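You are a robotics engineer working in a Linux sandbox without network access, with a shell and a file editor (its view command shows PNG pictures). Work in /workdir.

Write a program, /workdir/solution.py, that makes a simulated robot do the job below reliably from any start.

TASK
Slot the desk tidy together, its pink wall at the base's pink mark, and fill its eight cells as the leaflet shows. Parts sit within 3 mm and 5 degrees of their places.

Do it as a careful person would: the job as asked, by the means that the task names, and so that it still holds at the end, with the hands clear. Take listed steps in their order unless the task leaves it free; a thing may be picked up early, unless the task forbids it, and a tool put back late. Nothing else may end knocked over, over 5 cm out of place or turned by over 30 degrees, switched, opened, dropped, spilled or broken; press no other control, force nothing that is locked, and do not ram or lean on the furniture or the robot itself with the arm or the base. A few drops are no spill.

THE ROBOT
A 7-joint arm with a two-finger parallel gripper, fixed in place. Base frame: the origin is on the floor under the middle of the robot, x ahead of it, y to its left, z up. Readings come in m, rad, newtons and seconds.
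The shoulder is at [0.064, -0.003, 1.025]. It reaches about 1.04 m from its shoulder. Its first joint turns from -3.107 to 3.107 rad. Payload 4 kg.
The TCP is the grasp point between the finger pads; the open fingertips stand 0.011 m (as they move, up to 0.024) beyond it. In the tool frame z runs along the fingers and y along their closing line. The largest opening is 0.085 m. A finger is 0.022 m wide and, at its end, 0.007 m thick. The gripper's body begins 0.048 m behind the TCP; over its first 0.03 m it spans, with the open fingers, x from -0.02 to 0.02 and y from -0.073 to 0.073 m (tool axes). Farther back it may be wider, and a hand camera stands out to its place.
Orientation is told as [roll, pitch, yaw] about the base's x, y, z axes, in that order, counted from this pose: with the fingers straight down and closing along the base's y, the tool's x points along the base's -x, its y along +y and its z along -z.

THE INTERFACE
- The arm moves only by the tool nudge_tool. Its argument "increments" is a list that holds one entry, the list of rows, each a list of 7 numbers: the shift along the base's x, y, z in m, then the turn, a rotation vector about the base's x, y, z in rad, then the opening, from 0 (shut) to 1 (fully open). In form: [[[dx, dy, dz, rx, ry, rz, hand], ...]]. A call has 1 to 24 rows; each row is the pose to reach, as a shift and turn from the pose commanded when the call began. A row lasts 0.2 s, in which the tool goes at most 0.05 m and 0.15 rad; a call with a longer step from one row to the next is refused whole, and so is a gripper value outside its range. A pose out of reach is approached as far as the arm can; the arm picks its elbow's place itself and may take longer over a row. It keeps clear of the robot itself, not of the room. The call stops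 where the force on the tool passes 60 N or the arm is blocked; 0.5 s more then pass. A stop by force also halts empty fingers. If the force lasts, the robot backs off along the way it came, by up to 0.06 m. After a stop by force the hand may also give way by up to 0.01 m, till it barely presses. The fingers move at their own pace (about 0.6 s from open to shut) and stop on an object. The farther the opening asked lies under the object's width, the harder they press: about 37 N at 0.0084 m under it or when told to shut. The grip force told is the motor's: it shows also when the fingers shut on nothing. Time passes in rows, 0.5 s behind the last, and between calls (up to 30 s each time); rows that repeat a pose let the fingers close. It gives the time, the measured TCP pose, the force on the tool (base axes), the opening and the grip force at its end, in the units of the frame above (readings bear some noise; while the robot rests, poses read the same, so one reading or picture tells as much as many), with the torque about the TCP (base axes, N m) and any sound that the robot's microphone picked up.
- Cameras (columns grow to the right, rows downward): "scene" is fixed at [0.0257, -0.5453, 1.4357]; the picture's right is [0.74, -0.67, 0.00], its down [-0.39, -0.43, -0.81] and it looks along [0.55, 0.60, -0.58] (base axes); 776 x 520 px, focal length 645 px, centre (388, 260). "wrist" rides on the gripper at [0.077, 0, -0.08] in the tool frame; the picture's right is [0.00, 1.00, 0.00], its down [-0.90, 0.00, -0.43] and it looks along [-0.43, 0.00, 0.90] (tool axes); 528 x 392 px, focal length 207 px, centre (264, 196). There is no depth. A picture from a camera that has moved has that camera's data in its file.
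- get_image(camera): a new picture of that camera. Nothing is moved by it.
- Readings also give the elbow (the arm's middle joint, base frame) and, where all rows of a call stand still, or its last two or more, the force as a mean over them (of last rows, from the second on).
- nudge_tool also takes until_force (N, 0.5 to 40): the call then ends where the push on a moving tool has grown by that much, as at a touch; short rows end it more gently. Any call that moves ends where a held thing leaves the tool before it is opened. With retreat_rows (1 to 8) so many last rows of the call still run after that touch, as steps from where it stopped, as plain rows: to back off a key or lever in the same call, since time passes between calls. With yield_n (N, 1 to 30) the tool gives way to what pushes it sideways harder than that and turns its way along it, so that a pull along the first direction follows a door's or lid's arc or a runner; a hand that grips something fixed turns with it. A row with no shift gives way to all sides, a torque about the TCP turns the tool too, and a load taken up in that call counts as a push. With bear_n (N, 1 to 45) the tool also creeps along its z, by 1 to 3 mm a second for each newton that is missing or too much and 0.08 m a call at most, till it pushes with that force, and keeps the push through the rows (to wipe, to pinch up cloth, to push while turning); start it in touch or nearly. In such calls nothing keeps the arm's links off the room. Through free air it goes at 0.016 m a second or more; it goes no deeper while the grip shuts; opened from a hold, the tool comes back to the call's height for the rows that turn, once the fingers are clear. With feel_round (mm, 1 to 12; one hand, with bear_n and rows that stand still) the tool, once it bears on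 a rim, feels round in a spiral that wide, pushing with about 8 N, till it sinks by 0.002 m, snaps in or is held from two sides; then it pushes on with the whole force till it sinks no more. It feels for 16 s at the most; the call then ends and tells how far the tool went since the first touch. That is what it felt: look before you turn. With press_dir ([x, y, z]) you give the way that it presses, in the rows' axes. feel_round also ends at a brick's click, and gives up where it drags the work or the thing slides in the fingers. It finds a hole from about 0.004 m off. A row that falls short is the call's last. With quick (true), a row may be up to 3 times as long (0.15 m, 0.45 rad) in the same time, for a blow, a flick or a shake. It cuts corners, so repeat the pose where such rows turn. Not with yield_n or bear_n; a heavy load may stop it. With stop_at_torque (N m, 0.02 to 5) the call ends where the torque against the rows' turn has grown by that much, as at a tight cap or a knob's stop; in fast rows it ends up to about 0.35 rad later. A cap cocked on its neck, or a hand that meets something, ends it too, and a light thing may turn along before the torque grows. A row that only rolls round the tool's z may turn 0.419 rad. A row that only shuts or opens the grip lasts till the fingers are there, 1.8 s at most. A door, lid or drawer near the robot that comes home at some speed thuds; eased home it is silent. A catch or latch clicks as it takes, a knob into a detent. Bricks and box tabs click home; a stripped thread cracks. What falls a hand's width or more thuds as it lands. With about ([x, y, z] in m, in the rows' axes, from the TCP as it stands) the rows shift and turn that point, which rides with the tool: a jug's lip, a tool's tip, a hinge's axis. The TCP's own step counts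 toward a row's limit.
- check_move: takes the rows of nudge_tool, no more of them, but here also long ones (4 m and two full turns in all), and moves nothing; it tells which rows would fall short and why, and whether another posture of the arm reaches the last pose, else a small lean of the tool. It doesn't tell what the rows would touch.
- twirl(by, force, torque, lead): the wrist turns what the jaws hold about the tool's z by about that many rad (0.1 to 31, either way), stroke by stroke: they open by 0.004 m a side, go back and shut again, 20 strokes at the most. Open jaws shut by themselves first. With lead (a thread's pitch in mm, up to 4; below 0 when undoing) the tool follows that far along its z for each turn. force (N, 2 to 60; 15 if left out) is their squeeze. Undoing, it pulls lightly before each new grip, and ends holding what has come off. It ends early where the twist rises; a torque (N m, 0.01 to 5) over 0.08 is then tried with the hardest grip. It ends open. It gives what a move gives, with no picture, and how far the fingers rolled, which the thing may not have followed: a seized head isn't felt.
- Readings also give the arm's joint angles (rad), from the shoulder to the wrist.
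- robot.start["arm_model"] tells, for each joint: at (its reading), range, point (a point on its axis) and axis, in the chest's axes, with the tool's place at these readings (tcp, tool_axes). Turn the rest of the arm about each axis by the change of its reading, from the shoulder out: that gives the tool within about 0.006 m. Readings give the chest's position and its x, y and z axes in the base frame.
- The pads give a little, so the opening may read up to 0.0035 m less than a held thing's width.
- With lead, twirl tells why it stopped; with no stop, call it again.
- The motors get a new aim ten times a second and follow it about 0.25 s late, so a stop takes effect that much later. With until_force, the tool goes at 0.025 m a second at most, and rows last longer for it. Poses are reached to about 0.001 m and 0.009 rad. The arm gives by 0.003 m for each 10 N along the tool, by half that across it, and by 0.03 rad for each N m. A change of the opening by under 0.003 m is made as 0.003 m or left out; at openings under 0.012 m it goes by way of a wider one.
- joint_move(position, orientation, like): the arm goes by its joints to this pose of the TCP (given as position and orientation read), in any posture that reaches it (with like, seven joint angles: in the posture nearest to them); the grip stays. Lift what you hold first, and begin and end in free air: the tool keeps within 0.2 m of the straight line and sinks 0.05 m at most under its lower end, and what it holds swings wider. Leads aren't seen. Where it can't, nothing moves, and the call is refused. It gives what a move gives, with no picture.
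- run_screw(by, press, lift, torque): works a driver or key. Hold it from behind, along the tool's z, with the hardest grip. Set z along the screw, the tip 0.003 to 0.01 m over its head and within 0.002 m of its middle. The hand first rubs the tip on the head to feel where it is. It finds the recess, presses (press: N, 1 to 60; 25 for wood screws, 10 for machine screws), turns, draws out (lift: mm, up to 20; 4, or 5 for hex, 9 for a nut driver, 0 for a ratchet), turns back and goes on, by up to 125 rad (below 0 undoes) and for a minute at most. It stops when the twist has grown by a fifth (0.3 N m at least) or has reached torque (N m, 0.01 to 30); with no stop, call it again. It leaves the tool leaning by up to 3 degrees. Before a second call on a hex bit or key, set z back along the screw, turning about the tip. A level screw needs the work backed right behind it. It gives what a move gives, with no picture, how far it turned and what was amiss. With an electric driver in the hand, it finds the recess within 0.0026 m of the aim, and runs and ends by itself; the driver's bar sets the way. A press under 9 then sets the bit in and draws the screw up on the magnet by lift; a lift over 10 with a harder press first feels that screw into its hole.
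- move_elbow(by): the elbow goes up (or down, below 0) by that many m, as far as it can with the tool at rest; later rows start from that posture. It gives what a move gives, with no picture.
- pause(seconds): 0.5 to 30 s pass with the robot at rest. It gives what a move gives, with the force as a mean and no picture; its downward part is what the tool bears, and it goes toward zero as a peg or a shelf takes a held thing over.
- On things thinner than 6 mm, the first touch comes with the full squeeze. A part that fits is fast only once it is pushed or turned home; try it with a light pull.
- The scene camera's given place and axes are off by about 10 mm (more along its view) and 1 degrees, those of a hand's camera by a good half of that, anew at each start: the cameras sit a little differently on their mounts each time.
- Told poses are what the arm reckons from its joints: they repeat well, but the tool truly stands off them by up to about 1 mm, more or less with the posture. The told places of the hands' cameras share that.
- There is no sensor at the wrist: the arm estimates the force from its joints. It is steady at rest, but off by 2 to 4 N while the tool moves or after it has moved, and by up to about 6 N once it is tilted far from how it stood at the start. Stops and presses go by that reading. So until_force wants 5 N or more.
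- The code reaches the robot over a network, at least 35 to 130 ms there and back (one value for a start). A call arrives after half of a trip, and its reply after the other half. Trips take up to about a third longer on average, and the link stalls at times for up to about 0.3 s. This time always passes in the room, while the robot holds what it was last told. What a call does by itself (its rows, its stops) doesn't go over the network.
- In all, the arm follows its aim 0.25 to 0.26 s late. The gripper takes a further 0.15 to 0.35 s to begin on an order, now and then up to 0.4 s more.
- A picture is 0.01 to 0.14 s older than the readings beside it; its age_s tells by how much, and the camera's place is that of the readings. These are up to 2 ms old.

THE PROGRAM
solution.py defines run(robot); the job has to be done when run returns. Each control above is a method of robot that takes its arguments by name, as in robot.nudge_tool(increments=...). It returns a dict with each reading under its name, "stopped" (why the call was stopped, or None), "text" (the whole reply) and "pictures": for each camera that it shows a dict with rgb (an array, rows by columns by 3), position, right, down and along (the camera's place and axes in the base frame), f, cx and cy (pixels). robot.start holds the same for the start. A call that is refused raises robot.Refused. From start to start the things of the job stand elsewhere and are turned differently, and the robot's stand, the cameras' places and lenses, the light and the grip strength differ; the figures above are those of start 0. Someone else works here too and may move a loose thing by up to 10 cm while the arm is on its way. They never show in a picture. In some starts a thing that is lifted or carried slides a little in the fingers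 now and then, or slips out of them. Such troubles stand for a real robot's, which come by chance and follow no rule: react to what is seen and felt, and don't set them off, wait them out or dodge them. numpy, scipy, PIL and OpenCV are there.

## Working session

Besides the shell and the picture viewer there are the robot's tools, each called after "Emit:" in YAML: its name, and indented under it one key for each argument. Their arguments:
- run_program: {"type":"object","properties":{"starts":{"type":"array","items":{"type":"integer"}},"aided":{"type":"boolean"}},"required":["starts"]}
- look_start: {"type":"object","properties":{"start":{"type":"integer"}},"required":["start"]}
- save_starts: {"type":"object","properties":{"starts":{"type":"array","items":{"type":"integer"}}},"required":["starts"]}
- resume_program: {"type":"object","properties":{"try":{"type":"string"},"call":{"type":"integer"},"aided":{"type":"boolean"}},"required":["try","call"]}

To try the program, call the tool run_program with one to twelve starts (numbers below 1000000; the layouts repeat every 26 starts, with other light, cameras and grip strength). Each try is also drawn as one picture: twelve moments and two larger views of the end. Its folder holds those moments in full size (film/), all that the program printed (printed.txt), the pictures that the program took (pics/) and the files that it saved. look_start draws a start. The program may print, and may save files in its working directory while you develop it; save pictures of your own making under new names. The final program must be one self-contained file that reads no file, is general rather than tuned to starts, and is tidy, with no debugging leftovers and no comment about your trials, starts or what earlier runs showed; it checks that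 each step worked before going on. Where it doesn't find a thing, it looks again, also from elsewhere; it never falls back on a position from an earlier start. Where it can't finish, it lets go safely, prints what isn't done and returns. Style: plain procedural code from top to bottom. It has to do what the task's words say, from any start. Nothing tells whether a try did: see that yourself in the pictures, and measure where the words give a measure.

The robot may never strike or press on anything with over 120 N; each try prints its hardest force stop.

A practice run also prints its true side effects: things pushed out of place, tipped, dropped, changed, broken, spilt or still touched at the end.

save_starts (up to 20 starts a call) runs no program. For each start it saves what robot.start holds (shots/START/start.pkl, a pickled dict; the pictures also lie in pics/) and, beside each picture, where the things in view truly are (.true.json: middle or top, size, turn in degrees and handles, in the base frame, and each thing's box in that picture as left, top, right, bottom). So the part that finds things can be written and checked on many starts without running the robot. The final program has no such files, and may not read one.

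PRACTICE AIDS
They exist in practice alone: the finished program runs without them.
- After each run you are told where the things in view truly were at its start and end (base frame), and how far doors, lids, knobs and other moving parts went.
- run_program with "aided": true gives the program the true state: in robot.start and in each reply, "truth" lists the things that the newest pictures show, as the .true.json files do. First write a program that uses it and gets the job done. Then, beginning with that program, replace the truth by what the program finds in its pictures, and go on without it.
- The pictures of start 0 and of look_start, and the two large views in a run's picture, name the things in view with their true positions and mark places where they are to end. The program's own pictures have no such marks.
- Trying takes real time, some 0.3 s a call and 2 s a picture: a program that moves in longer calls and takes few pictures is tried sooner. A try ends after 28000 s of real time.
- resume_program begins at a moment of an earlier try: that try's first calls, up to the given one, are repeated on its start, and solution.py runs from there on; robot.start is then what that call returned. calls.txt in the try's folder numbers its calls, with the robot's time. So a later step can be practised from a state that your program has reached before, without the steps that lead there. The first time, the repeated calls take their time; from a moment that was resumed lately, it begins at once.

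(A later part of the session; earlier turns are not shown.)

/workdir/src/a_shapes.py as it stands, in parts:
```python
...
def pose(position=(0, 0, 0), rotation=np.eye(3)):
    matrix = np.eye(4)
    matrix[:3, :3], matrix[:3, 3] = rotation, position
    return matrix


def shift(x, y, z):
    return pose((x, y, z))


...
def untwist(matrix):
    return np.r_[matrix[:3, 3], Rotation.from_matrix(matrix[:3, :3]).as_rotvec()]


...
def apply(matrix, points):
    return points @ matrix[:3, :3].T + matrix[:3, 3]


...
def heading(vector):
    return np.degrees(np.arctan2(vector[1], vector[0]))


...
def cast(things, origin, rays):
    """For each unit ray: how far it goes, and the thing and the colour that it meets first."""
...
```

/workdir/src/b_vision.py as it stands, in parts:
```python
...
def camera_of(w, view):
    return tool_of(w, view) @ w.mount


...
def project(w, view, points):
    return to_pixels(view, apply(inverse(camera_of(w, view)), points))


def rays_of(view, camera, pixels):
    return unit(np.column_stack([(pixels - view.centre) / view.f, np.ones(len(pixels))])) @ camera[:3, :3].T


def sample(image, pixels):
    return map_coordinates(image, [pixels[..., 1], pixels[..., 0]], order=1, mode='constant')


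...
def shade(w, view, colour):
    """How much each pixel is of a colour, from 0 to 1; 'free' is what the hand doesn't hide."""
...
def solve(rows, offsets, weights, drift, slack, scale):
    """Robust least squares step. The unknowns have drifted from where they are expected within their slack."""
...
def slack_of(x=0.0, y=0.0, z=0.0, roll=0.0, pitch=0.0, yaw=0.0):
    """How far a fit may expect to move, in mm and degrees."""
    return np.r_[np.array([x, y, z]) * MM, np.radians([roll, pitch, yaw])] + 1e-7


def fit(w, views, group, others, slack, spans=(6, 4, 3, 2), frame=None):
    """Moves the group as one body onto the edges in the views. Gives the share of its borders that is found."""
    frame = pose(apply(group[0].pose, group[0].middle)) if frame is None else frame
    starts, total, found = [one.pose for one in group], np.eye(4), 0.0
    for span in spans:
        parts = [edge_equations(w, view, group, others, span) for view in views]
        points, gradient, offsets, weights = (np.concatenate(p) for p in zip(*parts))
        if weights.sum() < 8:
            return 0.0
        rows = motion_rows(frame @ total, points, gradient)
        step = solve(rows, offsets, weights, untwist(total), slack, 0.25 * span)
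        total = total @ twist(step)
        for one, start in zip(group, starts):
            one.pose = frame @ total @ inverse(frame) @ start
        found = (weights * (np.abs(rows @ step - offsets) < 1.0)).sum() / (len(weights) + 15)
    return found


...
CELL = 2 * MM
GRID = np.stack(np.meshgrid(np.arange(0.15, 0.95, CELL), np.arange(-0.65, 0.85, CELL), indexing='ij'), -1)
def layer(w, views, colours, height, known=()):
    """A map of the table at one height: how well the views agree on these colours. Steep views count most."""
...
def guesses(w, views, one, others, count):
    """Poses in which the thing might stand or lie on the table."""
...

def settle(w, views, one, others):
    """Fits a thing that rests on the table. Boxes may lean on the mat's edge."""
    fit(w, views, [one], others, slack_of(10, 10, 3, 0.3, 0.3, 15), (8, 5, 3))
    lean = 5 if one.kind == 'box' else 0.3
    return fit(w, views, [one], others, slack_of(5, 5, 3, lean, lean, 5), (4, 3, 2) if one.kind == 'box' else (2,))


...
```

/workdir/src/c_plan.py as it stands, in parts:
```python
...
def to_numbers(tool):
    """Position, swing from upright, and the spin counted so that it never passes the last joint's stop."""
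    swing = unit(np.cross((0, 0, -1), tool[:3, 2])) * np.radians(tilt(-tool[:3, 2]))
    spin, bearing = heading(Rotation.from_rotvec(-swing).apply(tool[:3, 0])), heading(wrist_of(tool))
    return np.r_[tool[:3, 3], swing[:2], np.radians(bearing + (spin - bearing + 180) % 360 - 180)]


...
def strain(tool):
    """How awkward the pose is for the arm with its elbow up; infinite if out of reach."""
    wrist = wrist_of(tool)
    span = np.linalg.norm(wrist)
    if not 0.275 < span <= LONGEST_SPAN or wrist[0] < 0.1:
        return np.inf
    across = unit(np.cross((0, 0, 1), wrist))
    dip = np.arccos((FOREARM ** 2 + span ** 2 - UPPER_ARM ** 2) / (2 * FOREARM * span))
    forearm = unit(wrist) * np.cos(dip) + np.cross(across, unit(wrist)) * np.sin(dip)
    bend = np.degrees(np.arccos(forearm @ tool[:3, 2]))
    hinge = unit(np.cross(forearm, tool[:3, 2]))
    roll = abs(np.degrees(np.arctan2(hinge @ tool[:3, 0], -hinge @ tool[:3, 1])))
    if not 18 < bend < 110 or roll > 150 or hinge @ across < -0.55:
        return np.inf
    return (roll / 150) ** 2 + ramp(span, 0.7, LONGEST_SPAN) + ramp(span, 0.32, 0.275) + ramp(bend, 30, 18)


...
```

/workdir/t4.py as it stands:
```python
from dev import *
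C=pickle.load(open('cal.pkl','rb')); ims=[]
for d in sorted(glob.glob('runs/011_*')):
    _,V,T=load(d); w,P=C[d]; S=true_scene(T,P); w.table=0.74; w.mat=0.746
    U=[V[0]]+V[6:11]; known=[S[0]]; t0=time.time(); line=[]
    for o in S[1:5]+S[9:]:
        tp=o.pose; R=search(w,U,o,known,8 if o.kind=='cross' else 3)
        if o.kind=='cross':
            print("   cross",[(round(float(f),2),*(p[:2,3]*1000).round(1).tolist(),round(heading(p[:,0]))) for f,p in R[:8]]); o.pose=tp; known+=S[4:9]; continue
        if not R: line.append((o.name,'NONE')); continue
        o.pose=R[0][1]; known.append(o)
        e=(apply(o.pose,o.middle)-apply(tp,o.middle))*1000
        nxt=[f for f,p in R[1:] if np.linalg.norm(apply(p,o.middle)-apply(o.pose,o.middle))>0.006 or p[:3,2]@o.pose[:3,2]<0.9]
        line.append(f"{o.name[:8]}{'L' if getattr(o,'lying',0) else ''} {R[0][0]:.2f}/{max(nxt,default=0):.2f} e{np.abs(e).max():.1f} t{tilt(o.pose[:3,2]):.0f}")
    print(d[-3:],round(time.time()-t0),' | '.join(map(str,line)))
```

```bash
cd /workdir && python3 - <<'E'
s=open('src/b_vision.py').read()
s=s.replace("step = solve(rows, offsets, weights, untwist(total), slack, 0.25 * span)","step = solve(rows, offsets, 0.2 * weights, untwist(total), slack, 0.25 * span)")
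a=s.index('def settle'); 
s=s[:a]+'''def coverage(w, views, one, others):
    """How much of the thing's visible surface has its colour, and how many pixels that is judged by."""
    total = count = 0.0
    for view in views:
        pixels, camera = project(w, view, apply(one.pose, one.corners)), camera_of(w, view)
        low, high = np.maximum(pixels.min(0), 0), np.minimum(pixels.max(0), view.rgb.shape[1::-1])
        if (high - low).min() < 1:
            continue
        step = max(1.5, np.sqrt(np.prod(high - low) / 2500))
        pixels = np.stack(np.meshgrid(*(np.arange(a, b, step) for a, b in zip(low, high))), -1).reshape(-1, 2)
        pixels = pixels[sample(shade(w, view, 'free'), pixels) > 0.99]
        pixels = pixels[cast([one], camera[:3, 3], rays_of(view, camera, pixels))[2] == one.colour]
        pixels = pixels[cast([one] + others, camera[:3, 3], rays_of(view, camera, pixels))[1] == one.name]
        total += sample(shade(w, view, one.colour), pixels).sum() * step ** 2
        count += len(pixels) * step ** 2
    return total / (count + 1), count


def settle(w, views, one, others):
    """Fits a thing that rests on the table and rates the result. Boxes may lean on the mat's edge."""
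    if one.kind in ('long', 'cross'):
        fit(w, views, [one], others, slack_of(10, 10, 1, 0.3, 0.3, 10), (6, 3))
        tried = []
        for one.pose in [one.pose @ shift(x, 0, 0) for x in (0, -0.012, 0.012, -0.024, 0.024, -0.048, 0.048)]:
            tried.append((fit(w, views, [one], others, slack_of(10, 10, 1, 0.3, 0.3, 3), (6, 3))
                          * coverage(w, views, one, others)[0], one.pose))
            if tried[0][0] < 0.1:
                break
        one.pose = max(tried, key=lambda t: t[0])[1]
        share = fit(w, views, [one], others, slack_of(3, 3, 1, 0.3, 0.3, 2), (2,))
    else:
        fit(w, views, [one], others, slack_of(10, 10, 3, 0.3, 0.3, 15), (8, 5, 3))
        lean = 6 if one.kind == 'box' else 0.3
        share = fit(w, views, [one], others, slack_of(5, 5, 3, lean, lean, 5), (4, 3, 2) if one.kind == 'box' else (2,))
    return share * coverage(w, views, one, others)[0]


def search(w, views, one, others, count=3):
    """The poses at which the thing may be, each with its rating, the best first."""
    results = []
    for one.pose in guesses(w, views, one, others, count):
        near = [v for v in views if sample(shade(w, v, 'free'), project(w, v, apply(one.pose, one.corners))).mean() > 0.3]
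        near.sort(key=lambda v: np.linalg.norm(camera_of(w, v)[:3, 3] - apply(one.pose, one.middle)))
        if near:
            results.append((settle(w, near[:3], one, others), one.pose))
    one.pose = None
    return sorted(results, key=lambda r: -r[0])


def find_mat(w, views):
    """The middle of the mat that the base lies on, and its depth and length in mm."""
    wood = layer(w, views, ['wood'], w.mat, [one for one in w.things if one.pose is not None and one.kind != 'base'])
    labels = cv2.connectedComponents(cv2.morphologyEx((wood > 0.5).astype(np.uint8), cv2.MORPH_OPEN, np.ones((9, 9))))[1]
    under_base = tuple(np.round((w.base.pose[:2, 3] - GRID[0, 0]) / CELL).astype(int))
    spots = GRID[labels == labels[under_base]]
    low, high = spots.min(0), spots.max(0)
    return shift(*(low + high) / 2, w.mat), *(high - low) / MM
'''
open('src/b_vision.py','w').write(s)
s=open('src/c_plan.py').read()
s=s.replace("    if not 18 < bend < 110 or roll > 150 or hinge @ across < -0.55:","    spin = abs(np.degrees(to_numbers(tool)[5]) - heading(wrist))\n    if not 18 < bend < 110 or max(roll, spin) > 150 or hinge @ across < -0.55:")
open('src/c_plan.py','w').write(s)
E
python3 t4.py
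```

```text
   cross [(0.65, 711.7, -125.2, 0), (0.61, 711.4, -125.2, 0), (0.6, 711.2, -74.6, 0), (0.52, 711.5, -175.6, 0), (0.51, 712.4, -125.2, 177), (0.41, 711.2, -24.3, 0), (0.34, 711.4, -225.4, 0), (0.34, 711.6, -125.5, 178)]
104 15 pink wal 0.41/0.26 e1.8 t0 | yellow w 0.59/0.40 e2.1 t0 | teal wal 0.55/0.00 e1.5 t0 | green bo 0.41/0.02 e0.8 t0 | orange b 0.55/0.14 e1.2 t0 | purple t 0.51/0.03 e1.1 t0 | blue boxL 0.59/0.43 e1.3 t90 | red pot 0.36/0.07 e2.0 t0 | black bo 0.41/0.11 e1.7 t2 | yellow pL 0.32/0.14 e0.8 t90 | teal sti 0.49/0.09 e1.2 t0
   cross [(0.53, 710.2, -173.9, 0), (0.51, 709.8, -224.6, 0), (0.51, 710.0, -124.0, 0), (0.46, 709.6, -274.4, 0), (0.44, 710.0, -324.4, 0), (0.38, 709.9, -324.4, 0), (0.33, 720.8, -325.3, 168), (0.31, 720.6, -325.3, 168)]
105 16 pink wal 0.66/0.44 e1.2 t0 | yellow w 0.57/0.32 e0.9 t0 | teal wal 0.59/0.25 e0.8 t0 | green bo 0.46/0.04 e0.8 t0 | orange b 0.64/0.06 e0.8 t0 | purple t 0.45/0.04 e0.8 t0 | blue box 0.45/0.19 e0.5 t1 | red pot 0.38/0.04 e0.7 t0 | black bo 0.47/0.09 e0.5 t1 | yellow p 0.32/0.12 e0.8 t90 | teal sti 0.46/0.04 e0.8 t0
   cross [(0.59, 609.7, -126.0, 0), (0.58, 609.6, -125.9, 0), (0.57, 609.6, -176.2, 0), (0.56, 609.6, -75.8, 0), (0.51, 609.7, -25.8, 0), (0.5, 609.9, -25.8, 0), (0.33, 609.6, -226.1, 0), (0.31, 610.4, -126.0, 177)]
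108 16 pink wal 0.62/0.37 e0.6 t0 | yellow w 0.64/0.58 e0.5 t0 | teal wal 0.58/0.33 e0.8 t0 | green bo 0.54/0.03 e0.8 t0 | orange b 0.64/0.10 e0.7 t1 | purple t 0.41/0.04 e1.6 t0 | blue box 0.57/0.10 e1.8 t1 | red pot 0.36/0.07 e1.5 t0 | black bo 0.48/0.07 e1.0 t1 | yellow pL 0.22/0.06 e1.8 t90 | teal stiL 0.43/0.29 e2.0 t90
   cross [(0.56, 609.9, -224.6, 0), (0.53, 610.1, -174.6, 0), (0.52, 609.8, -275.3, 0), (0.52, 609.9, -275.3, 0), (0.46, 609.9, -325.2, 0), (0.41, 610.0, -375.2, 0), (0.33, 609.8, -224.6, -178), (0.32, 610.2, -325.2, 172)]
109 15 pink wal 0.68/0.19 e0.4 t0 | yellow w 0.77/0.50 e0.2 t0 | teal wal 0.63/0.00 e0.5 t0 | green boL 0.47/0.26 e0.3 t90 | orange b 0.63/0.18 e0.7 t0 | purple t 0.42/0.06 e1.4 t0 | blue box 0.62/0.09 e0.5 t1 | red pot 0.31/0.08 e0.7 t0 | black bo 0.49/0.08 e0.6 t2 | yellow p 0.26/0.06 e1.2 t0 | teal sti 0.52/0.04 e2.1 t0
   cross [(0.69, 711.6, -125.2, 0), (0.63, 710.8, -125.3, 0), (0.57, 710.7, -74.8, 0), (0.55, 711.5, -125.1, 177), (0.47, 710.3, -175.2, 0), (0.46, 710.7, -24.7, 0), (0.35, 711.7, -74.6, -179), (0.32, 710.8, -125.4, 178)]
112 14 pink wal 0.56/0.33 e0.4 t0 | yellow w 0.63/0.36 e0.4 t0 | teal wal 0.59/0.00 e0.9 t0 | green bo 0.58/0.03 e0.3 t0 | orange b 0.62/0.15 e1.0 t1 | purple t 0.43/0.04 e1.1 t0 | blue box 0.64/0.21 e0.7 t1 | red potL 0.39/0.14 e0.7 t90 | black bo 0.56/0.14 e1.1 t9 | yellow p 0.39/0.07 e1.1 t0 | teal sti 0.45/0.07 e1.5 t0
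   cross [(0.54, 710.2, -225.3, 0), (0.53, 710.4, -225.3, 0), (0.52, 710.6, -174.7, 0), (0.51, 710.1, -275.3, 0), (0.49, 711.4, -124.5, 0), (0.46, 710.2, -124.7, 0), (0.43, 710.3, -275.3, 0), (0.41, 709.8, -325.4, 0)]
114 14 pink wal 0.57/0.37 e0.5 t0 | yellow w 0.49/0.29 e1.0 t0 | teal wal 0.56/0.00 e0.1 t0 | green bo 0.58/0.02 e0.1 t0 | orange b 0.63/0.14 e0.5 t1 | purple t 0.44/0.07 e0.7 t0 | blue box 0.42/0.08 e0.3 t1 | red pot 0.36/0.07 e0.6 t0 | black bo 0.35/0.04 e1.7 t9 | yellow p 0.43/0.08 e1.0 t0 | teal sti 0.43/0.09 e0.9 t0
   cross [(0.5, 660.2, -173.5, 0), (0.49, 660.4, -224.0, 0), (0.49, 660.5, -224.1, 0), (0.48, 660.4, -123.7, 0), (0.45, 660.4, -274.0, 0), (0.32, 660.5, -323.8, 0), (0.31, 669.3, 482.6, 0), (0.28, 671.2, -324.4, 168)]
116 15 pink wal 0.52/0.40 e1.3 t0 | yellow w 0.58/0.39 e1.3 t0 | teal wal 0.50/0.00 e1.1 t0 | green bo 0.34/0.03 e0.6 t0 | orange bL 0.57/0.35 e1.4 t89 | purple t 0.38/0.03 e1.3 t0 | blue boxL 0.67/0.39 e0.3 t90 | red pot 0.30/0.06 e1.2 t0 | black bo 0.44/0.08 e0.9 t1 | yellow p 0.39/0.06 e0.8 t0 | teal sti 0.38/0.05 e1.5 t0
   cross [(0.54, 660.0, -175.6, 0), (0.54, 660.0, -175.6, 0), (0.52, 659.3, -125.3, 0), (0.48, 659.7, -225.6, 0), (0.45, 660.0, -75.3, 0), (0.31, 660.0, -275.7, 0), (0.3, 747.0, -255.0, -90), (0.3, 747.1, -239.3, 90)]
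117 14 pink wal 0.40/0.07 e0.5 t0 | yellow w 0.42/0.00 e0.6 t0 | teal wal 0.52/0.00 e1.0 t0 | green bo 0.58/0.02 e0.3 t0 | orange b 0.70/0.16 e0.8 t0 | purple tL 0.55/0.29 e1.2 t90 | blue box 0.58/0.12 e0.4 t1 | red pot 0.41/0.07 e0.9 t0 | black bo 0.40/0.11 e0.9 t1 | yellow p 0.39/0.08 e1.1 t0 | teal sti 0.40/0.06 e1.2 t0
```

```bash
cd /workdir; ls; ls src runs; wc -l src/*; cat src/a_shapes.py
```

```text
cal.pkl
cal0.py
cal1.py
cal2.py
col.py
dev.py
exp_lib.py
leaf.py
mont.py
o1.txt
o2.txt
pics
rect.py
runs
shots
sol.py
solution.py
src
start0
t1.py
t2.py
t3.py
t4.py
t5.py
t6.py
t7.py
t8.py
v
runs:
003_start17
004_start0
005_start20
006_start0
007_start0
008_start20
009_start20
010_start21
011_start104
011_start105
011_start108
011_start109
011_start112
011_start114
011_start116
011_start117
012_start0
013_start0

src:
a_shapes.py
b_vision.py
c_plan.py
e_steps.py
  232 src/a_shapes.py
  381 src/b_vision.py
  204 src/c_plan.py
   33 src/e_steps.py
  850 total
"""Slots the desk tidy together and fills it as the leaflet shows, guided by the wrist camera.

Every thing is modelled as a few convex, coloured pieces. The same models serve to find the things in the
pictures and to keep the hand clear of them. Poses are 4 x 4 matrices in m, shapes are given in mm.
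"""
import functools
import itertools
from types import SimpleNamespace

import cv2
import numpy as np
from scipy.ndimage import map_coordinates
from scipy.spatial import ConvexHull
from scipy.spatial.transform import Rotation

MM = 0.001


# ---------------------------------------------------------------- poses

def pose(position=(0, 0, 0), rotation=np.eye(3)):
    matrix = np.eye(4)
    matrix[:3, :3], matrix[:3, 3] = rotation, position
    return matrix


def shift(x, y, z):
    return pose((x, y, z))


def turn(axis, degrees):
    c, s = np.cos(np.radians(degrees)), np.sin(np.radians(degrees))
    i, j = {'x': (1, 2), 'y': (2, 0), 'z': (0, 1)}[axis]
    matrix = np.eye(4)
    matrix[i, i], matrix[i, j], matrix[j, i], matrix[j, j] = c, -s, s, c
    return matrix


def twist(six):
    """The pose for a shift and a rotation vector."""
    return pose(six[:3], Rotation.from_rotvec(six[3:]).as_matrix())


def untwist(matrix):
    return np.r_[matrix[:3, 3], Rotation.from_matrix(matrix[:3, :3]).as_rotvec()]


def inverse(matrix):
    return pose(-matrix[:3, 3] @ matrix[:3, :3], matrix[:3, :3].T)


def apply(matrix, points):
    return points @ matrix[:3, :3].T + matrix[:3, 3]


def unit(vectors):
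    return vectors / (np.linalg.norm(vectors, axis=-1, keepdims=True) + 1e-12)


def heading(vector):
    return np.degrees(np.arctan2(vector[1], vector[0]))


def tilt(vector):
    """Degrees between a unit vector and straight up."""
    return np.degrees(np.arccos(np.clip(vector[2], -1, 1)))


def tool_pose(position, spin, lean=0, side=0):
    """Fingers down and the camera towards the heading spin; with lean the fingers point ahead of it."""
    return pose(position) @ turn('z', spin) @ turn('y', -lean) @ turn('x', 180 + side)


# ---------------------------------------------------------------- shapes

def piece(colour, corners):
    corners = np.array(list(corners), float) * MM
    planes = np.unique(np.round(ConvexHull(corners).equations, 6), axis=0)
    return SimpleNamespace(colour=colour, corners=corners, planes=planes)


def block(colour, x, y, z):
    return piece(colour, itertools.product(x, y, z))


def drum(colour, *rings):
    """A round piece through rings of (radius, height)."""
    angles = np.linspace(0, 2 * np.pi, 24, endpoint=False)
    return piece(colour, [(r * np.cos(a), r * np.sin(a), z) for r, z in rings for a in angles])


def board(colour, outline):
    return piece(colour, [(x, y, z) for x, z in outline for y in (-3, 3)])


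def thing(name, kind, colour, pieces, **more):
    corners = np.vstack([p.corners for p in pieces])
    middle = (corners.min(0) + corners.max(0)) / 2
    return SimpleNamespace(name=name, kind=kind, colour=colour, pieces=pieces, corners=corners, middle=middle,
                           radius=np.linalg.norm(corners - middle, axis=1).max(), top=corners[:, 2].max(),
                           planes=np.vstack([p.planes for p in pieces]),
                           firsts=np.cumsum([0] + [len(p.planes) for p in pieces[:-1]]),
                           hull=piece(colour, corners / MM).planes, pose=None, seat=None, placed=False, **more)


def make_base():
    """Origin in the middle of the top face, the pink mark towards -x."""
    slots = [block('hole', (x - 3.25, x + 3.25), (y - 12.4, y + 12.4), (0, 0.02))
             for x in (-48, 0, 48) for y in (-72, 72)]
    return thing('base', 'base', 'wood', [block('wood', (-68, 68), (-120, 120), (-15, 0)),
                                          block('pink', (-67.5, -60.5), (-30, 30), (0, 0.02))] + slots)


def make_long_wall(colour, height):
    """Origin in the middle of the edge that rests on the base, x along the wall."""
    half, pieces = height / 2, []
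    pieces.append(board(colour, [(-108, 0), (108, 0), (108, half), (-108, half)]))
    ends = [-108] + [x + side for x in (-96, -48, 0, 48, 96) for side in (-3.35, 3.35)] + [108]
    for a, b in zip(ends[::2], ends[1::2]):
        pieces.append(board(colour, [(a, half), (b, half), (b, height - 2.5), (b - 2.5, height),
                                     (a + 2.5, height), (a, height - 2.5)]))
    for x in (-72, 72):
        pieces.append(board(colour, [(x - 12, 0), (x + 12, 0), (x + 12, -7.5), (x + 10.5, -9),
                                     (x - 10.5, -9), (x - 12, -7.5)]))
    return thing(colour + ' wall', 'long', colour, pieces, width=6 * MM)


def make_cross_wall(number):
    """Origin in the middle of the lower edge, the tall end towards +x."""
    ends = [-60, -51.35, -44.65, -3.35, 3.35, 44.65, 51.35, 60]
    pieces = [board('white', [(a, foot), (b, foot), (b, 52 + b / 4), (a, 52 + a / 4)])
              for a, b, foot in zip(ends, ends[1:], (0, 20, 0, 26, 0, 32, 0))]
    return thing(f'cross wall {number}', 'cross', 'white', pieces, width=6 * MM)


def make_box(name, height):
    """Origin in the middle of the foot, as for all items."""
    colour = name.split()[0]
    ends = (0, 0.22 * height, 0.3 * height, height)
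    pieces = [block(c, (-18, 18), (-18, 18), z) for c, z in zip((colour, 'white', colour), zip(ends, ends[1:]))]
    return thing(name, 'box', colour, pieces, width=36 * MM, body=height * MM)


def make_tube(name, width, ends, spout=()):
    """A round item whose bands are by turns white and coloured; the last one is a little wider."""
    colour, r = name.split()[0], width / 2
    pieces = [drum('white', (r - 2, 0), (r - 0.5, 2), (r - 0.5, ends[0]))]
    for band, low, high in zip(itertools.cycle((colour, 'white')), ends, ends[1:]):
        radius = r if high == ends[-1] else r - 0.4
        pieces.append(drum(band, (radius, low), (radius, high)))
    pieces += [drum(colour, *rings) for rings in spout]
    return thing(name, 'tube', colour, pieces, width=width * MM, body=ends[-1] * MM)


def make_items():
    return [make_tube('green bottle', 36, (5.5, 15, 20, 80, 85), [((10.5, 85), (10.5, 102)), ((3.5, 102), (2, 115))]),
            make_box('orange box', 100),
            make_tube('purple tube', 36, (5.5, 15, 20, 75.5, 81, 100)),
            make_box('blue box', 94),
            make_tube('red pot', 36, (5.5, 10.5, 14.5, 49.3, 54.7, 72)),
            make_box('black box', 72),
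            make_tube('yellow pot', 36, (5.5, 10.5, 14.5, 49.3, 54.7, 72)),
            make_tube('teal stick', 33, (5.5, 10.5, 14.5, 45.5, 51, 82))]


def make_hand(opening):
    """The fingers and the hand in the tool frame, for an opening in m."""
    h = opening / MM / 2
    tip = np.sqrt(57.5 ** 2 - (h - 5.7) ** 2) - 33
    knuckle = (55.5 + h * 0.153, -64 - h * 0.54)
    pieces = []
    for s in (-1, 1):
        pieces.append(block('hand', (-11, 11), (s * h, s * (h + 7)), (tip - 37.5, tip)))
        pieces.append(block('hand', (-7.5, 7.5), (s * h, s * (h + 13.5)), (tip - 40, tip - 6)))
        pieces.append(piece('hand', [(u, s * (h + y), tip - z) for x, y, z in (
            (7.5, 0, 37), (7.5, 13.5, 37), (13.5, 27, 45), (13.5, 32, 49), (13.5, 32, 58), (13.5, 0, 58))
            for u in (-x, x)]))
        for x, a, b in ((13.5, (h + 25, tip - 52), knuckle), (19.5, (h + 7.5, tip - 45), (13.2, -77.5))):
            pieces.append(piece('hand', [(u, s * (y + dy), z + dz) for u in (-x, x) for y, z in (a, b)
                                         for dy, dz in ((-7, 0), (7, 0), (0, -7), (0, 7))]))
    pieces.append(block('hand', (-30, 30), (-43, 43), (-90, -60)))
    return thing('hand', 'hand', 'hand', pieces, tip=tip * MM)


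@functools.lru_cache
def hand_points(opening):
    """Points all over the fingers, and over the wrist and the camera with some room to spare."""
    bulk = [drum('hand', (48, -80), (55, -130), (55, -340)), block('hand', (-66, -35), (-28, 28), (-133, -67)),
            block('hand', (30, 111), (-30, 30), (-128, -67)), block('hand', (0, 93), (-53, 53), (-178, -122))]
    points = []
    for parts, spacing in ((make_hand(opening).pieces, 4 * MM), (bulk, 14 * MM)):
        lines = np.vstack([np.linspace(a, b, int(np.linalg.norm(b - a) / spacing) + 2)
                           for part in parts for a, b in itertools.combinations(part.corners, 2)])
        points += [np.vstack([part.corners for part in parts]),
                   lines[np.unique(np.round(lines / spacing / 1.5), axis=0, return_index=True)[1]]]
    return np.vstack(points)


def clearance(w, points, obstacles):
    """How far at least the points are from the obstacles, up to 3 cm. Room above table and mat counts more."""
    gap = min(0.03, 2.5 * (points[:, 2].min() - w.table))
    for one in obstacles:
        local = apply(inverse(one.pose), points)
        near = local[((local > one.corners.min(0) - gap) & (local < one.corners.max(0) + gap)).all(1)]
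        if len(near):
            outside = (near @ one.hull[:, :3].T + one.hull[:, 3]).max(1).min()
            gap = min(gap, 2.5 * outside if one.kind == 'mat' else outside)
        if gap < 0:
            break
    return gap


def cast(things, origin, rays):
    """For each unit ray: how far it goes, and the thing and the colour that it meets first."""
    depth = np.full(len(rays), np.inf)
    names, colours = np.full(len(rays), '', object), np.full(len(rays), '', object)
    for one in things:
        centre = apply(one.pose, one.middle) - origin
        near = np.flatnonzero(centre @ centre - (rays @ centre) ** 2 < one.radius ** 2)
        if not len(near):
            continue
        height = one.planes[:, :3] @ apply(inverse(one.pose), origin) + one.planes[:, 3]
        rate = rays[near] @ (one.pose[:3, :3] @ one.planes[:, :3].T) + 1e-12
        crossing = -height / rate
        enter = np.maximum.reduceat(np.where(rate < 0, crossing, 0), one.firsts, axis=1)
        leave = np.minimum.reduceat(np.where(rate > 0, crossing, np.inf), one.firsts, axis=1)
        enter[enter >= leave] = np.inf
        first, hit = enter.argmin(1), enter.min(1)
        nearer = hit < depth[near]
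        depth[near[nearer]], names[near[nearer]] = hit[nearer], one.name
        colours[near[nearer]] = np.array([p.colour for p in one.pieces], object)[first[nearer]]
    return depth, names, colours
```

```bash
cd /workdir; cat src/b_vision.py
```

```text
# ---------------------------------------------------------------- pictures

MOUNT = shift(0.077, 0, -0.08) @ turn('y', -25.5) @ turn('z', 90)
WOOD = np.array([150., 119., 80.])
# colour: (hue, its tolerance, least saturation)
HUES = {'red': (1, 9, 0.55), 'orange': (22, 6.5, 0.68), 'wood': (33, 6, 0.35), 'yellow': (48, 10, 0.62),
        'green': (118, 26, 0.35), 'teal': (175, 22, 0.35), 'blue': (224, 18, 0.4), 'purple': (278, 22, 0.35),
        'pink': (336, 15, 0.3)}


def ramp(values, low, high):
    return np.clip((values - low) / (high - low), 0, 1)


def make_view(picture, opening):
    """A wrist picture with the tool pose that it was taken from."""
    axes = Rotation.from_matrix(np.column_stack([picture[k] for k in ('right', 'down', 'along')])).as_matrix()
    return SimpleNamespace(rgb=picture['rgb'], f=picture['f'], centre=np.array([picture['cx'], picture['cy']]) - 0.5,
                           told=pose(picture['position'], axes) @ inverse(MOUNT), opening=opening, maps={})


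def tool_of(w, view):
    return pose(-w.offset) @ view.told


def camera_of(w, view):
    return tool_of(w, view) @ w.mount


def to_pixels(view, local):
    """Pixels for points in the camera's frame."""
    return local[..., :2] / np.maximum(local[..., 2:], 1e-3) * view.f + view.centre


def project(w, view, points):
    return to_pixels(view, apply(inverse(camera_of(w, view)), points))


def rays_of(view, camera, pixels):
    return unit(np.column_stack([(pixels - view.centre) / view.f, np.ones(len(pixels))])) @ camera[:3, :3].T


def sample(image, pixels):
    return map_coordinates(image, [pixels[..., 1], pixels[..., 0]], order=1, mode='constant')


def silhouette(w, view, things):
    """A mask, a little too large, of where the things show."""
    mask = np.zeros(view.rgb.shape[:2], np.float32)
    for one in things:
        to_camera = inverse(camera_of(w, view)) @ one.pose
        for part in one.pieces:
            local = apply(to_camera, part.corners)
            if local[:, 2].min() > 0.002:
                cv2.fillConvexPoly(mask, cv2.convexHull(np.round(to_pixels(view, local)).astype(np.int32)), 1)
    return cv2.dilate(mask, np.ones((7, 7), np.uint8))


def shade(w, view, colour):
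    """How much each pixel is of a colour, from 0 to 1; 'free' is what the hand doesn't hide."""
    if colour in view.maps:
        return view.maps[colour]
    if colour == 'free':
        hand = make_hand(view.opening)
        hand.pose = tool_of(w, view)
        result = 1 - silhouette(w, view, [hand])
    elif colour == 'rgb':
        result = view.rgb * w.balance
    elif colour == 'hsv':
        result = cv2.cvtColor(cv2.GaussianBlur(shade(w, view, 'rgb'), (0, 0), 0.6) / 255, cv2.COLOR_RGB2HSV)
    else:
        hue, saturation, value = np.moveaxis(shade(w, view, 'hsv'), 2, 0)
        if colour == 'hole':
            around = cv2.morphologyEx(value, cv2.MORPH_CLOSE, np.ones((27, 27), np.uint8))
            result = ramp(1 - value / (around + 0.01), 0.15, 0.55)
        elif colour == 'white':
            result = ramp(saturation, 0.38, 0.18) * ramp(value, 0.2, 0.35)
        elif colour == 'black':
            result = ramp(saturation, 0.42, 0.25) * ramp(value, 0.33, 0.22)
        else:
            middle, tolerance, least = HUES[colour]
            off = np.abs((hue - middle + 180) % 360 - 180)
            result = (ramp(off, 1.4 * tolerance, 0.8 * tolerance) * ramp(saturation, least - 0.1, least + 0.05)
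                      * ramp(value, 0.06, 0.12))
    view.maps[colour] = result.astype(np.float32)
    return view.maps[colour]


# ---------------------------------------------------------------- fitting models to pictures

def outline(w, view, group, others):
    """Points on the borders of the group's pieces that should show in the view.

    Gives the points, their pixels, the outward directions in the picture and the pieces' colours.
    """
    camera = camera_of(w, view)
    points, ahead, colours = [], [], []
    for one in group:
        to_camera = inverse(camera) @ one.pose
        for part in one.pieces:
            local = apply(to_camera, part.corners)
            if part.colour == 'wood' or local[:, 2].min() < 0.01:
                continue
            pixels = to_pixels(view, local)
            ring = cv2.convexHull(pixels.astype(np.float32), returnPoints=False).ravel()
            lengths = np.linalg.norm(pixels[np.roll(ring, -1)] - pixels[ring], axis=1)
            marks = np.r_[0, np.cumsum(lengths)]
            along = np.linspace(0, marks[-1], int(np.clip(marks[-1] / 3, 8, 120)), endpoint=False) + 0.5
            edge = np.clip(np.searchsorted(marks, along) - 1, 0, len(ring) - 1)
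            a, b = part.corners[ring[edge]], part.corners[np.roll(ring, -1)[edge]]
            spot = a + (b - a) * np.clip((along - marks[edge]) / (lengths[edge] + 1e-9), 0, 1)[:, None]
            points.append(apply(one.pose, spot))
            ahead.append(apply(one.pose, spot + unit(b - a) * 1e-4))
            colours += [part.colour] * len(spot)
    if not points:
        return np.zeros((0, 3)), np.zeros((0, 2)), np.zeros((0, 2)), np.zeros(0, object)
    points, colours = np.vstack(points), np.array(colours, object)
    pixels = project(w, view, points)
    normals = unit(project(w, view, np.vstack(ahead)) - pixels) @ np.array([[0, -1], [1, 0]])
    free = shade(w, view, 'free')
    keep = np.flatnonzero(np.minimum(sample(free, pixels + 3 * normals), sample(free, pixels - 3 * normals)) > 0.99)
    points, pixels, normals, colours = points[keep], pixels[keep], normals[keep], colours[keep]
    scene, origin = group + others, camera[:3, 3]
    depth, _, inside = cast(scene, origin, rays_of(view, camera, pixels - 0.3 * normals))
    beyond, _, outside = cast(scene, origin, rays_of(view, camera, pixels + 2 * normals))
    reach = np.linalg.norm(points - origin, axis=1)
    keep = (inside == colours) & (outside != colours) & (depth > reach - 0.006) & (beyond > reach - 0.012)
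    return points[keep], pixels[keep], normals[keep], colours[keep]


def find_edges(w, view, pixels, normals, colours, span):
    """Looks across each border for the step from its colour to another. Gives the offsets and the steps' sizes."""
    steps = np.arange(-span - 3, span + 3.01, 0.5)
    track = pixels[:, None] + steps[None, :, None] * normals[:, None]
    rgb = shade(w, view, 'rgb')
    profile = np.stack([sample(rgb[..., k], track) for k in range(3)], -1)
    match = np.zeros(track.shape[:2])
    for colour in set(colours):
        match[colours == colour] = sample(shade(w, view, colour), track[colours == colour])
    free = sample(shade(w, view, 'free'), track) > 0.99
    slope = np.linalg.norm(profile[:, 5:-3] - profile[:, 3:-5], axis=2)
    drop = np.clip(match[:, :-8] - match[:, 8:], 0, 1) * free[:, :-8] * free[:, 8:]
    steps = steps[4:-4]
    merit = np.minimum(slope, 25 + 0.1 * slope) * drop * np.exp(-0.5 * (steps / (span + 1)) ** 2)
    rows, best = np.arange(len(pixels)), merit.argmax(1)
    close = np.abs(steps[None] - steps[best][:, None]) <= 1.0
    best = (slope * close).argmax(1)
    close = np.abs(steps[None] - steps[best][:, None]) <= 1.5
    weight = np.clip(slope - 0.6 * slope[rows, best][:, None], 0, None) * close + 1e-9
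    return (weight * steps).sum(1) / weight.sum(1), drop[rows, best] * ramp(slope[rows, best], 4, 10)


def edge_equations(w, view, group, others, span):
    """Per border point: the point, how its pixel moves outwards as it moves, the offset found and its weight."""
    points, pixels, normals, colours = outline(w, view, group, others)
    if not len(points):
        return points, points, np.zeros(0), np.zeros(0)
    offsets, sizes = find_edges(w, view, pixels, normals, colours, span)
    camera = camera_of(w, view)
    local = apply(inverse(camera), points)
    inwards = -(normals * local[:, :2]).sum(1) / local[:, 2]
    gradient = np.column_stack([normals, inwards]) * (view.f / local[:, 2:]) @ camera[:3, :3].T
    return points, gradient, offsets, ramp(sizes, 0.2, 0.5)


def motion_rows(frame, points, gradient):
    """How the pixels move with a twist of the points in this frame."""
    local, along = apply(inverse(frame), points), gradient @ frame[:3, :3]
    return np.hstack([along, np.cross(local, along)])


def solve(rows, offsets, weights, drift, slack, scale):
    """Robust least squares step. The unknowns have drifted from where they are expected within their slack."""
    step = np.zeros(len(slack))
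    for width in (4 * scale, 2 * scale, scale, scale, scale):
        robust = weights / (1 + ((rows @ step - offsets) / width) ** 2)
        scaled = rows * slack
        step = slack * np.linalg.solve(scaled.T @ (scaled * robust[:, None]) + np.eye(len(slack)),
                                       scaled.T @ (robust * offsets) - drift / slack)
    return step


def slack_of(x=0.0, y=0.0, z=0.0, roll=0.0, pitch=0.0, yaw=0.0):
    """How far a fit may expect to move, in mm and degrees."""
    return np.r_[np.array([x, y, z]) * MM, np.radians([roll, pitch, yaw])] + 1e-7


def fit(w, views, group, others, slack, spans=(6, 4, 3, 2), frame=None):
    """Moves the group as one body onto the edges in the views. Gives the share of its borders that is found."""
    frame = pose(apply(group[0].pose, group[0].middle)) if frame is None else frame
    starts, total, found = [one.pose for one in group], np.eye(4), 0.0
    for span in spans:
        parts = [edge_equations(w, view, group, others, span) for view in views]
        points, gradient, offsets, weights = (np.concatenate(p) for p in zip(*parts))
        if weights.sum() < 8:
            return 0.0
        rows = motion_rows(frame @ total, points, gradient)
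        step = solve(rows, offsets, 0.2 * weights, untwist(total), slack, 0.25 * span)
        total = total @ twist(step)
        for one, start in zip(group, starts):
            one.pose = frame @ total @ inverse(frame) @ start
        found = (weights * (np.abs(rows @ step - offsets) < 1.0)).sum() / (len(weights) + 15)
    return found


def calibrate(w, views, base, spans):
    """Fits the camera's place on the hand together with the base's pose. Gives the share of borders found."""
    frame, first, total, found = base.pose, w.mount, np.zeros(12), 0.0
    slack = np.r_[slack_of(30, 30, 10, yaw=10), slack_of(10, 10, 10, 1.5, 1.5, 1.5)]
    for span in spans:
        parts = []
        for view in views:
            points, gradient, offsets, weights = edge_equations(w, view, [base], [], span)
            parts.append((np.hstack([motion_rows(base.pose, points, gradient),
                                     -motion_rows(camera_of(w, view), points, gradient)]), offsets, weights))
        rows, offsets, weights = (np.concatenate(p) for p in zip(*parts))
        step = solve(rows, offsets, weights, total, slack, 0.25 * span)
        total += step
        base.pose, w.mount = frame @ twist(total[:6]), first @ twist(total[6:])
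        found = (weights * (np.abs(rows @ step - offsets) < 1.0)).sum() / (len(weights) + 15)
    for view in views:
        view.maps.pop('free', None)
    return found


def balance_colours(w, views, base):
    """Sets the colour gains so that the base's bare top looks as wood does under white light."""
    spots = apply(base.pose, np.array(list(itertools.product((-0.024, 0, 0.024), (-0.04, -0.02, 0, 0.02, 0.04), [0]))))
    seen = []
    for view in views:
        pixels = project(w, view, spots)
        pixels = pixels[sample(shade(w, view, 'free'), pixels) > 0.99]
        seen.append(np.column_stack([sample(view.rgb[..., k].astype(float), pixels) for k in range(3)]))
        view.maps.clear()
    w.balance = WOOD / np.median(np.vstack(seen), axis=0)


# ---------------------------------------------------------------- searching the table

CELL = 2 * MM
GRID = np.stack(np.meshgrid(np.arange(0.15, 0.95, CELL), np.arange(-0.65, 0.85, CELL), indexing='ij'), -1)


def layer(w, views, colours, height, known=()):
    """A map of the table at one height: how well the views agree on these colours. Steep views count most."""
    spots = np.dstack([GRID, np.full(GRID.shape[:2], height)]).astype(np.float32)
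    total, count = np.zeros((2,) + GRID.shape[:2], np.float32)
    for view in views:
        camera = camera_of(w, view).astype(np.float32)
        rays = spots - camera[:3, 3]
        pixels = to_pixels(view, rays @ camera[:3, :3]).astype(np.float32)
        free = shade(w, view, 'free') * (1 - silhouette(w, view, known))
        weight = cv2.remap(free, pixels, None, cv2.INTER_LINEAR) * (rays[..., 2] ** 2 / (rays ** 2).sum(2)) ** 4
        total += weight * cv2.remap(sum(shade(w, view, c) for c in colours), pixels, None, cv2.INTER_LINEAR)
        count += weight
    return total / np.maximum(count, 0.003)


def stamp(corners_list, placing, size):
    """The top view of some pieces as a small picture in the table's grid."""
    picture = np.zeros((size * 4, size * 4), np.uint8)
    for corners in corners_list:
        spots = apply(placing, corners)[:, 1::-1] / CELL * 4 + size * 2 - 0.5
        cv2.fillConvexPoly(picture, cv2.convexHull(np.round(spots).astype(np.int32)), 255)
    return cv2.resize(picture, (size, size), interpolation=cv2.INTER_AREA).astype(np.float32) / 255


def propose(evidence, corners_list, rest, yaws, count, gap):
    """The likeliest poses at which a footprint, resting so, fills the evidence and has none from a gap around it."""
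    cells = int(gap / CELL)
    reach = max(np.linalg.norm(apply(rest, c)[:, :2], axis=1).max() for c in corners_list)
    size = 2 * (int(reach / CELL) + cells) + 11
    best, best_yaw = np.full(evidence.shape, -1.0, np.float32), np.zeros(evidence.shape)
    for yaw in yaws:
        inside = stamp(corners_list, turn('z', yaw) @ rest, size)
        grown = cv2.dilate(inside, cv2.getStructuringElement(cv2.MORPH_ELLIPSE, (2 * cells + 1,) * 2))
        around = cv2.dilate(grown, np.ones((7, 7))) - grown
        score = cv2.filter2D(evidence, -1, inside / inside.sum() - around / around.sum())
        best_yaw[score > best] = yaw
        best = np.maximum(best, score)
    found = []
    while len(found) < count and best.max() > 0.12:
        at = np.unravel_index(best.argmax(), best.shape)
        found.append(shift(*GRID[at], 0) @ turn('z', best_yaw[at]) @ rest)
        cv2.fillConvexPoly(best, cv2.convexHull(np.round(
            (apply(found[-1], np.vstack(corners_list))[:, 1::-1] - GRID[0, 0, ::-1]) / CELL).astype(np.int32)), -1)
        cv2.circle(best, (int(at[1]), int(at[0])), 12, -1, -1)
    return found


def find_base(w, views, base, height):
    """Finds the bare base by its six slots and its mark."""
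    evidence = layer(w, views, ('hole', 'pink'), height)
    tried = []
    for guess in propose(evidence, [p.corners for p in base.pieces[1:]], shift(0, 0, height), range(0, 360, 3), 4, 0.002):
        base.pose = guess
        tried.append((fit(w, views, [base], [], slack_of(20, 20, 15, 1, 1, 10)), base.pose))
    found, base.pose = max(tried, key=lambda t: t[0], default=(0, None))
    return found


def guesses(w, views, one, others, count):
    """Poses in which the thing might stand or lie on the table."""
    corners, floor = [p.corners for p in one.pieces], w.table + 3 * MM
    known = [other for other in others if other.kind != 'base']

    def evidence(height, widest):
        seen = layer(w, views, [one.colour], height, known)
        return cv2.morphologyEx(seen, cv2.MORPH_TOPHAT, np.ones((int(widest / CELL) | 1,) * 2))

    if one.kind in ('long', 'cross'):
        foot = w.mat - one.corners[:, 2].min()
        seen = evidence(foot + (one.top - 4 * MM if one.kind == 'long' else 0.034), 0.04)
        found = propose(seen, corners, shift(0, 0, foot), range(0, 180, 3), count, 0.006)
        return found + [p @ turn('z', 180) for p in found if one.kind == 'cross']
    seen = np.minimum(evidence(floor + 0.012, 0.08), evidence(floor + one.body - 0.008, 0.08))
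    standing = propose(seen, corners, shift(0, 0, floor), range(0, 90, 15) if one.kind == 'box' else [0], count, 0.01)
    lying = propose(evidence(floor + 0.7 * one.width, 0.08), corners,
                    shift(-one.top / 2, 0, floor + one.width / 2) @ turn('y', 90), range(0, 180, 10), count, 0.01)
    return standing + lying + [p @ shift(0, 0, one.top) @ turn('x', 180) for p in lying]


def coverage(w, views, one, others):
    """How much of the thing's visible surface has its colour, and how many pixels that is judged by."""
    total = count = 0.0
    for view in views:
        pixels, camera = project(w, view, apply(one.pose, one.corners)), camera_of(w, view)
        low, high = np.maximum(pixels.min(0), 0), np.minimum(pixels.max(0), view.rgb.shape[1::-1])
        if (high - low).min() < 1:
            continue
        step = max(1.5, np.sqrt(np.prod(high - low) / 2500))
        pixels = np.stack(np.meshgrid(*(np.arange(a, b, step) for a, b in zip(low, high))), -1).reshape(-1, 2)
        pixels = pixels[sample(shade(w, view, 'free'), pixels) > 0.99]
        pixels = pixels[cast([one], camera[:3, 3], rays_of(view, camera, pixels))[2] == one.colour]
        pixels = pixels[cast([one] + others, camera[:3, 3], rays_of(view, camera, pixels))[1] == one.name]
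        total += sample(shade(w, view, one.colour), pixels).sum() * step ** 2
        count += len(pixels) * step ** 2
    return total / (count + 1), count


def settle(w, views, one, others):
    """Fits a thing that rests on the table and rates the result. Boxes may lean on the mat's edge."""
    if one.kind in ('long', 'cross'):
        fit(w, views, [one], others, slack_of(10, 10, 1, 0.3, 0.3, 10), (6, 3))
        tried = []
        for one.pose in [one.pose @ shift(x, 0, 0) for x in (0, -0.012, 0.012, -0.024, 0.024, -0.048, 0.048)]:
            tried.append((fit(w, views, [one], others, slack_of(10, 10, 1, 0.3, 0.3, 3), (6, 3))
                          * coverage(w, views, one, others)[0], one.pose))
            if tried[0][0] < 0.1:
                break
        one.pose = max(tried, key=lambda t: t[0])[1]
        share = fit(w, views, [one], others, slack_of(3, 3, 1, 0.3, 0.3, 2), (2,))
    else:
        fit(w, views, [one], others, slack_of(10, 10, 3, 0.3, 0.3, 15), (8, 5, 3))
        lean = 6 if one.kind == 'box' else 0.3
        share = fit(w, views, [one], others, slack_of(5, 5, 3, lean, lean, 5), (4, 3, 2) if one.kind == 'box' else (2,))
    return share * coverage(w, views, one, others)[0]


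def search(w, views, one, others, count=3):
    """The poses at which the thing may be, each with its rating, the best first."""
    results = []
    for one.pose in guesses(w, views, one, others, count):
        near = [v for v in views if sample(shade(w, v, 'free'), project(w, v, apply(one.pose, one.corners))).mean() > 0.3]
        near.sort(key=lambda v: np.linalg.norm(camera_of(w, v)[:3, 3] - apply(one.pose, one.middle)))
        if near:
            results.append((settle(w, near[:3], one, others), one.pose))
    one.pose = None
    return sorted(results, key=lambda r: -r[0])


def find_mat(w, views):
    """The middle of the mat that the base lies on, and its depth and length in mm."""
    wood = layer(w, views, ['wood'], w.mat, [one for one in w.things if one.pose is not None and one.kind != 'base'])
    labels = cv2.connectedComponents(cv2.morphologyEx((wood > 0.5).astype(np.uint8), cv2.MORPH_OPEN, np.ones((9, 9))))[1]
    under_base = tuple(np.round((w.base.pose[:2, 3] - GRID[0, 0]) / CELL).astype(int))
    spots = GRID[labels == labels[under_base]]
    low, high = spots.min(0), spots.max(0)
    return shift(*(low + high) / 2, w.mat), *(high - low) / MM
```

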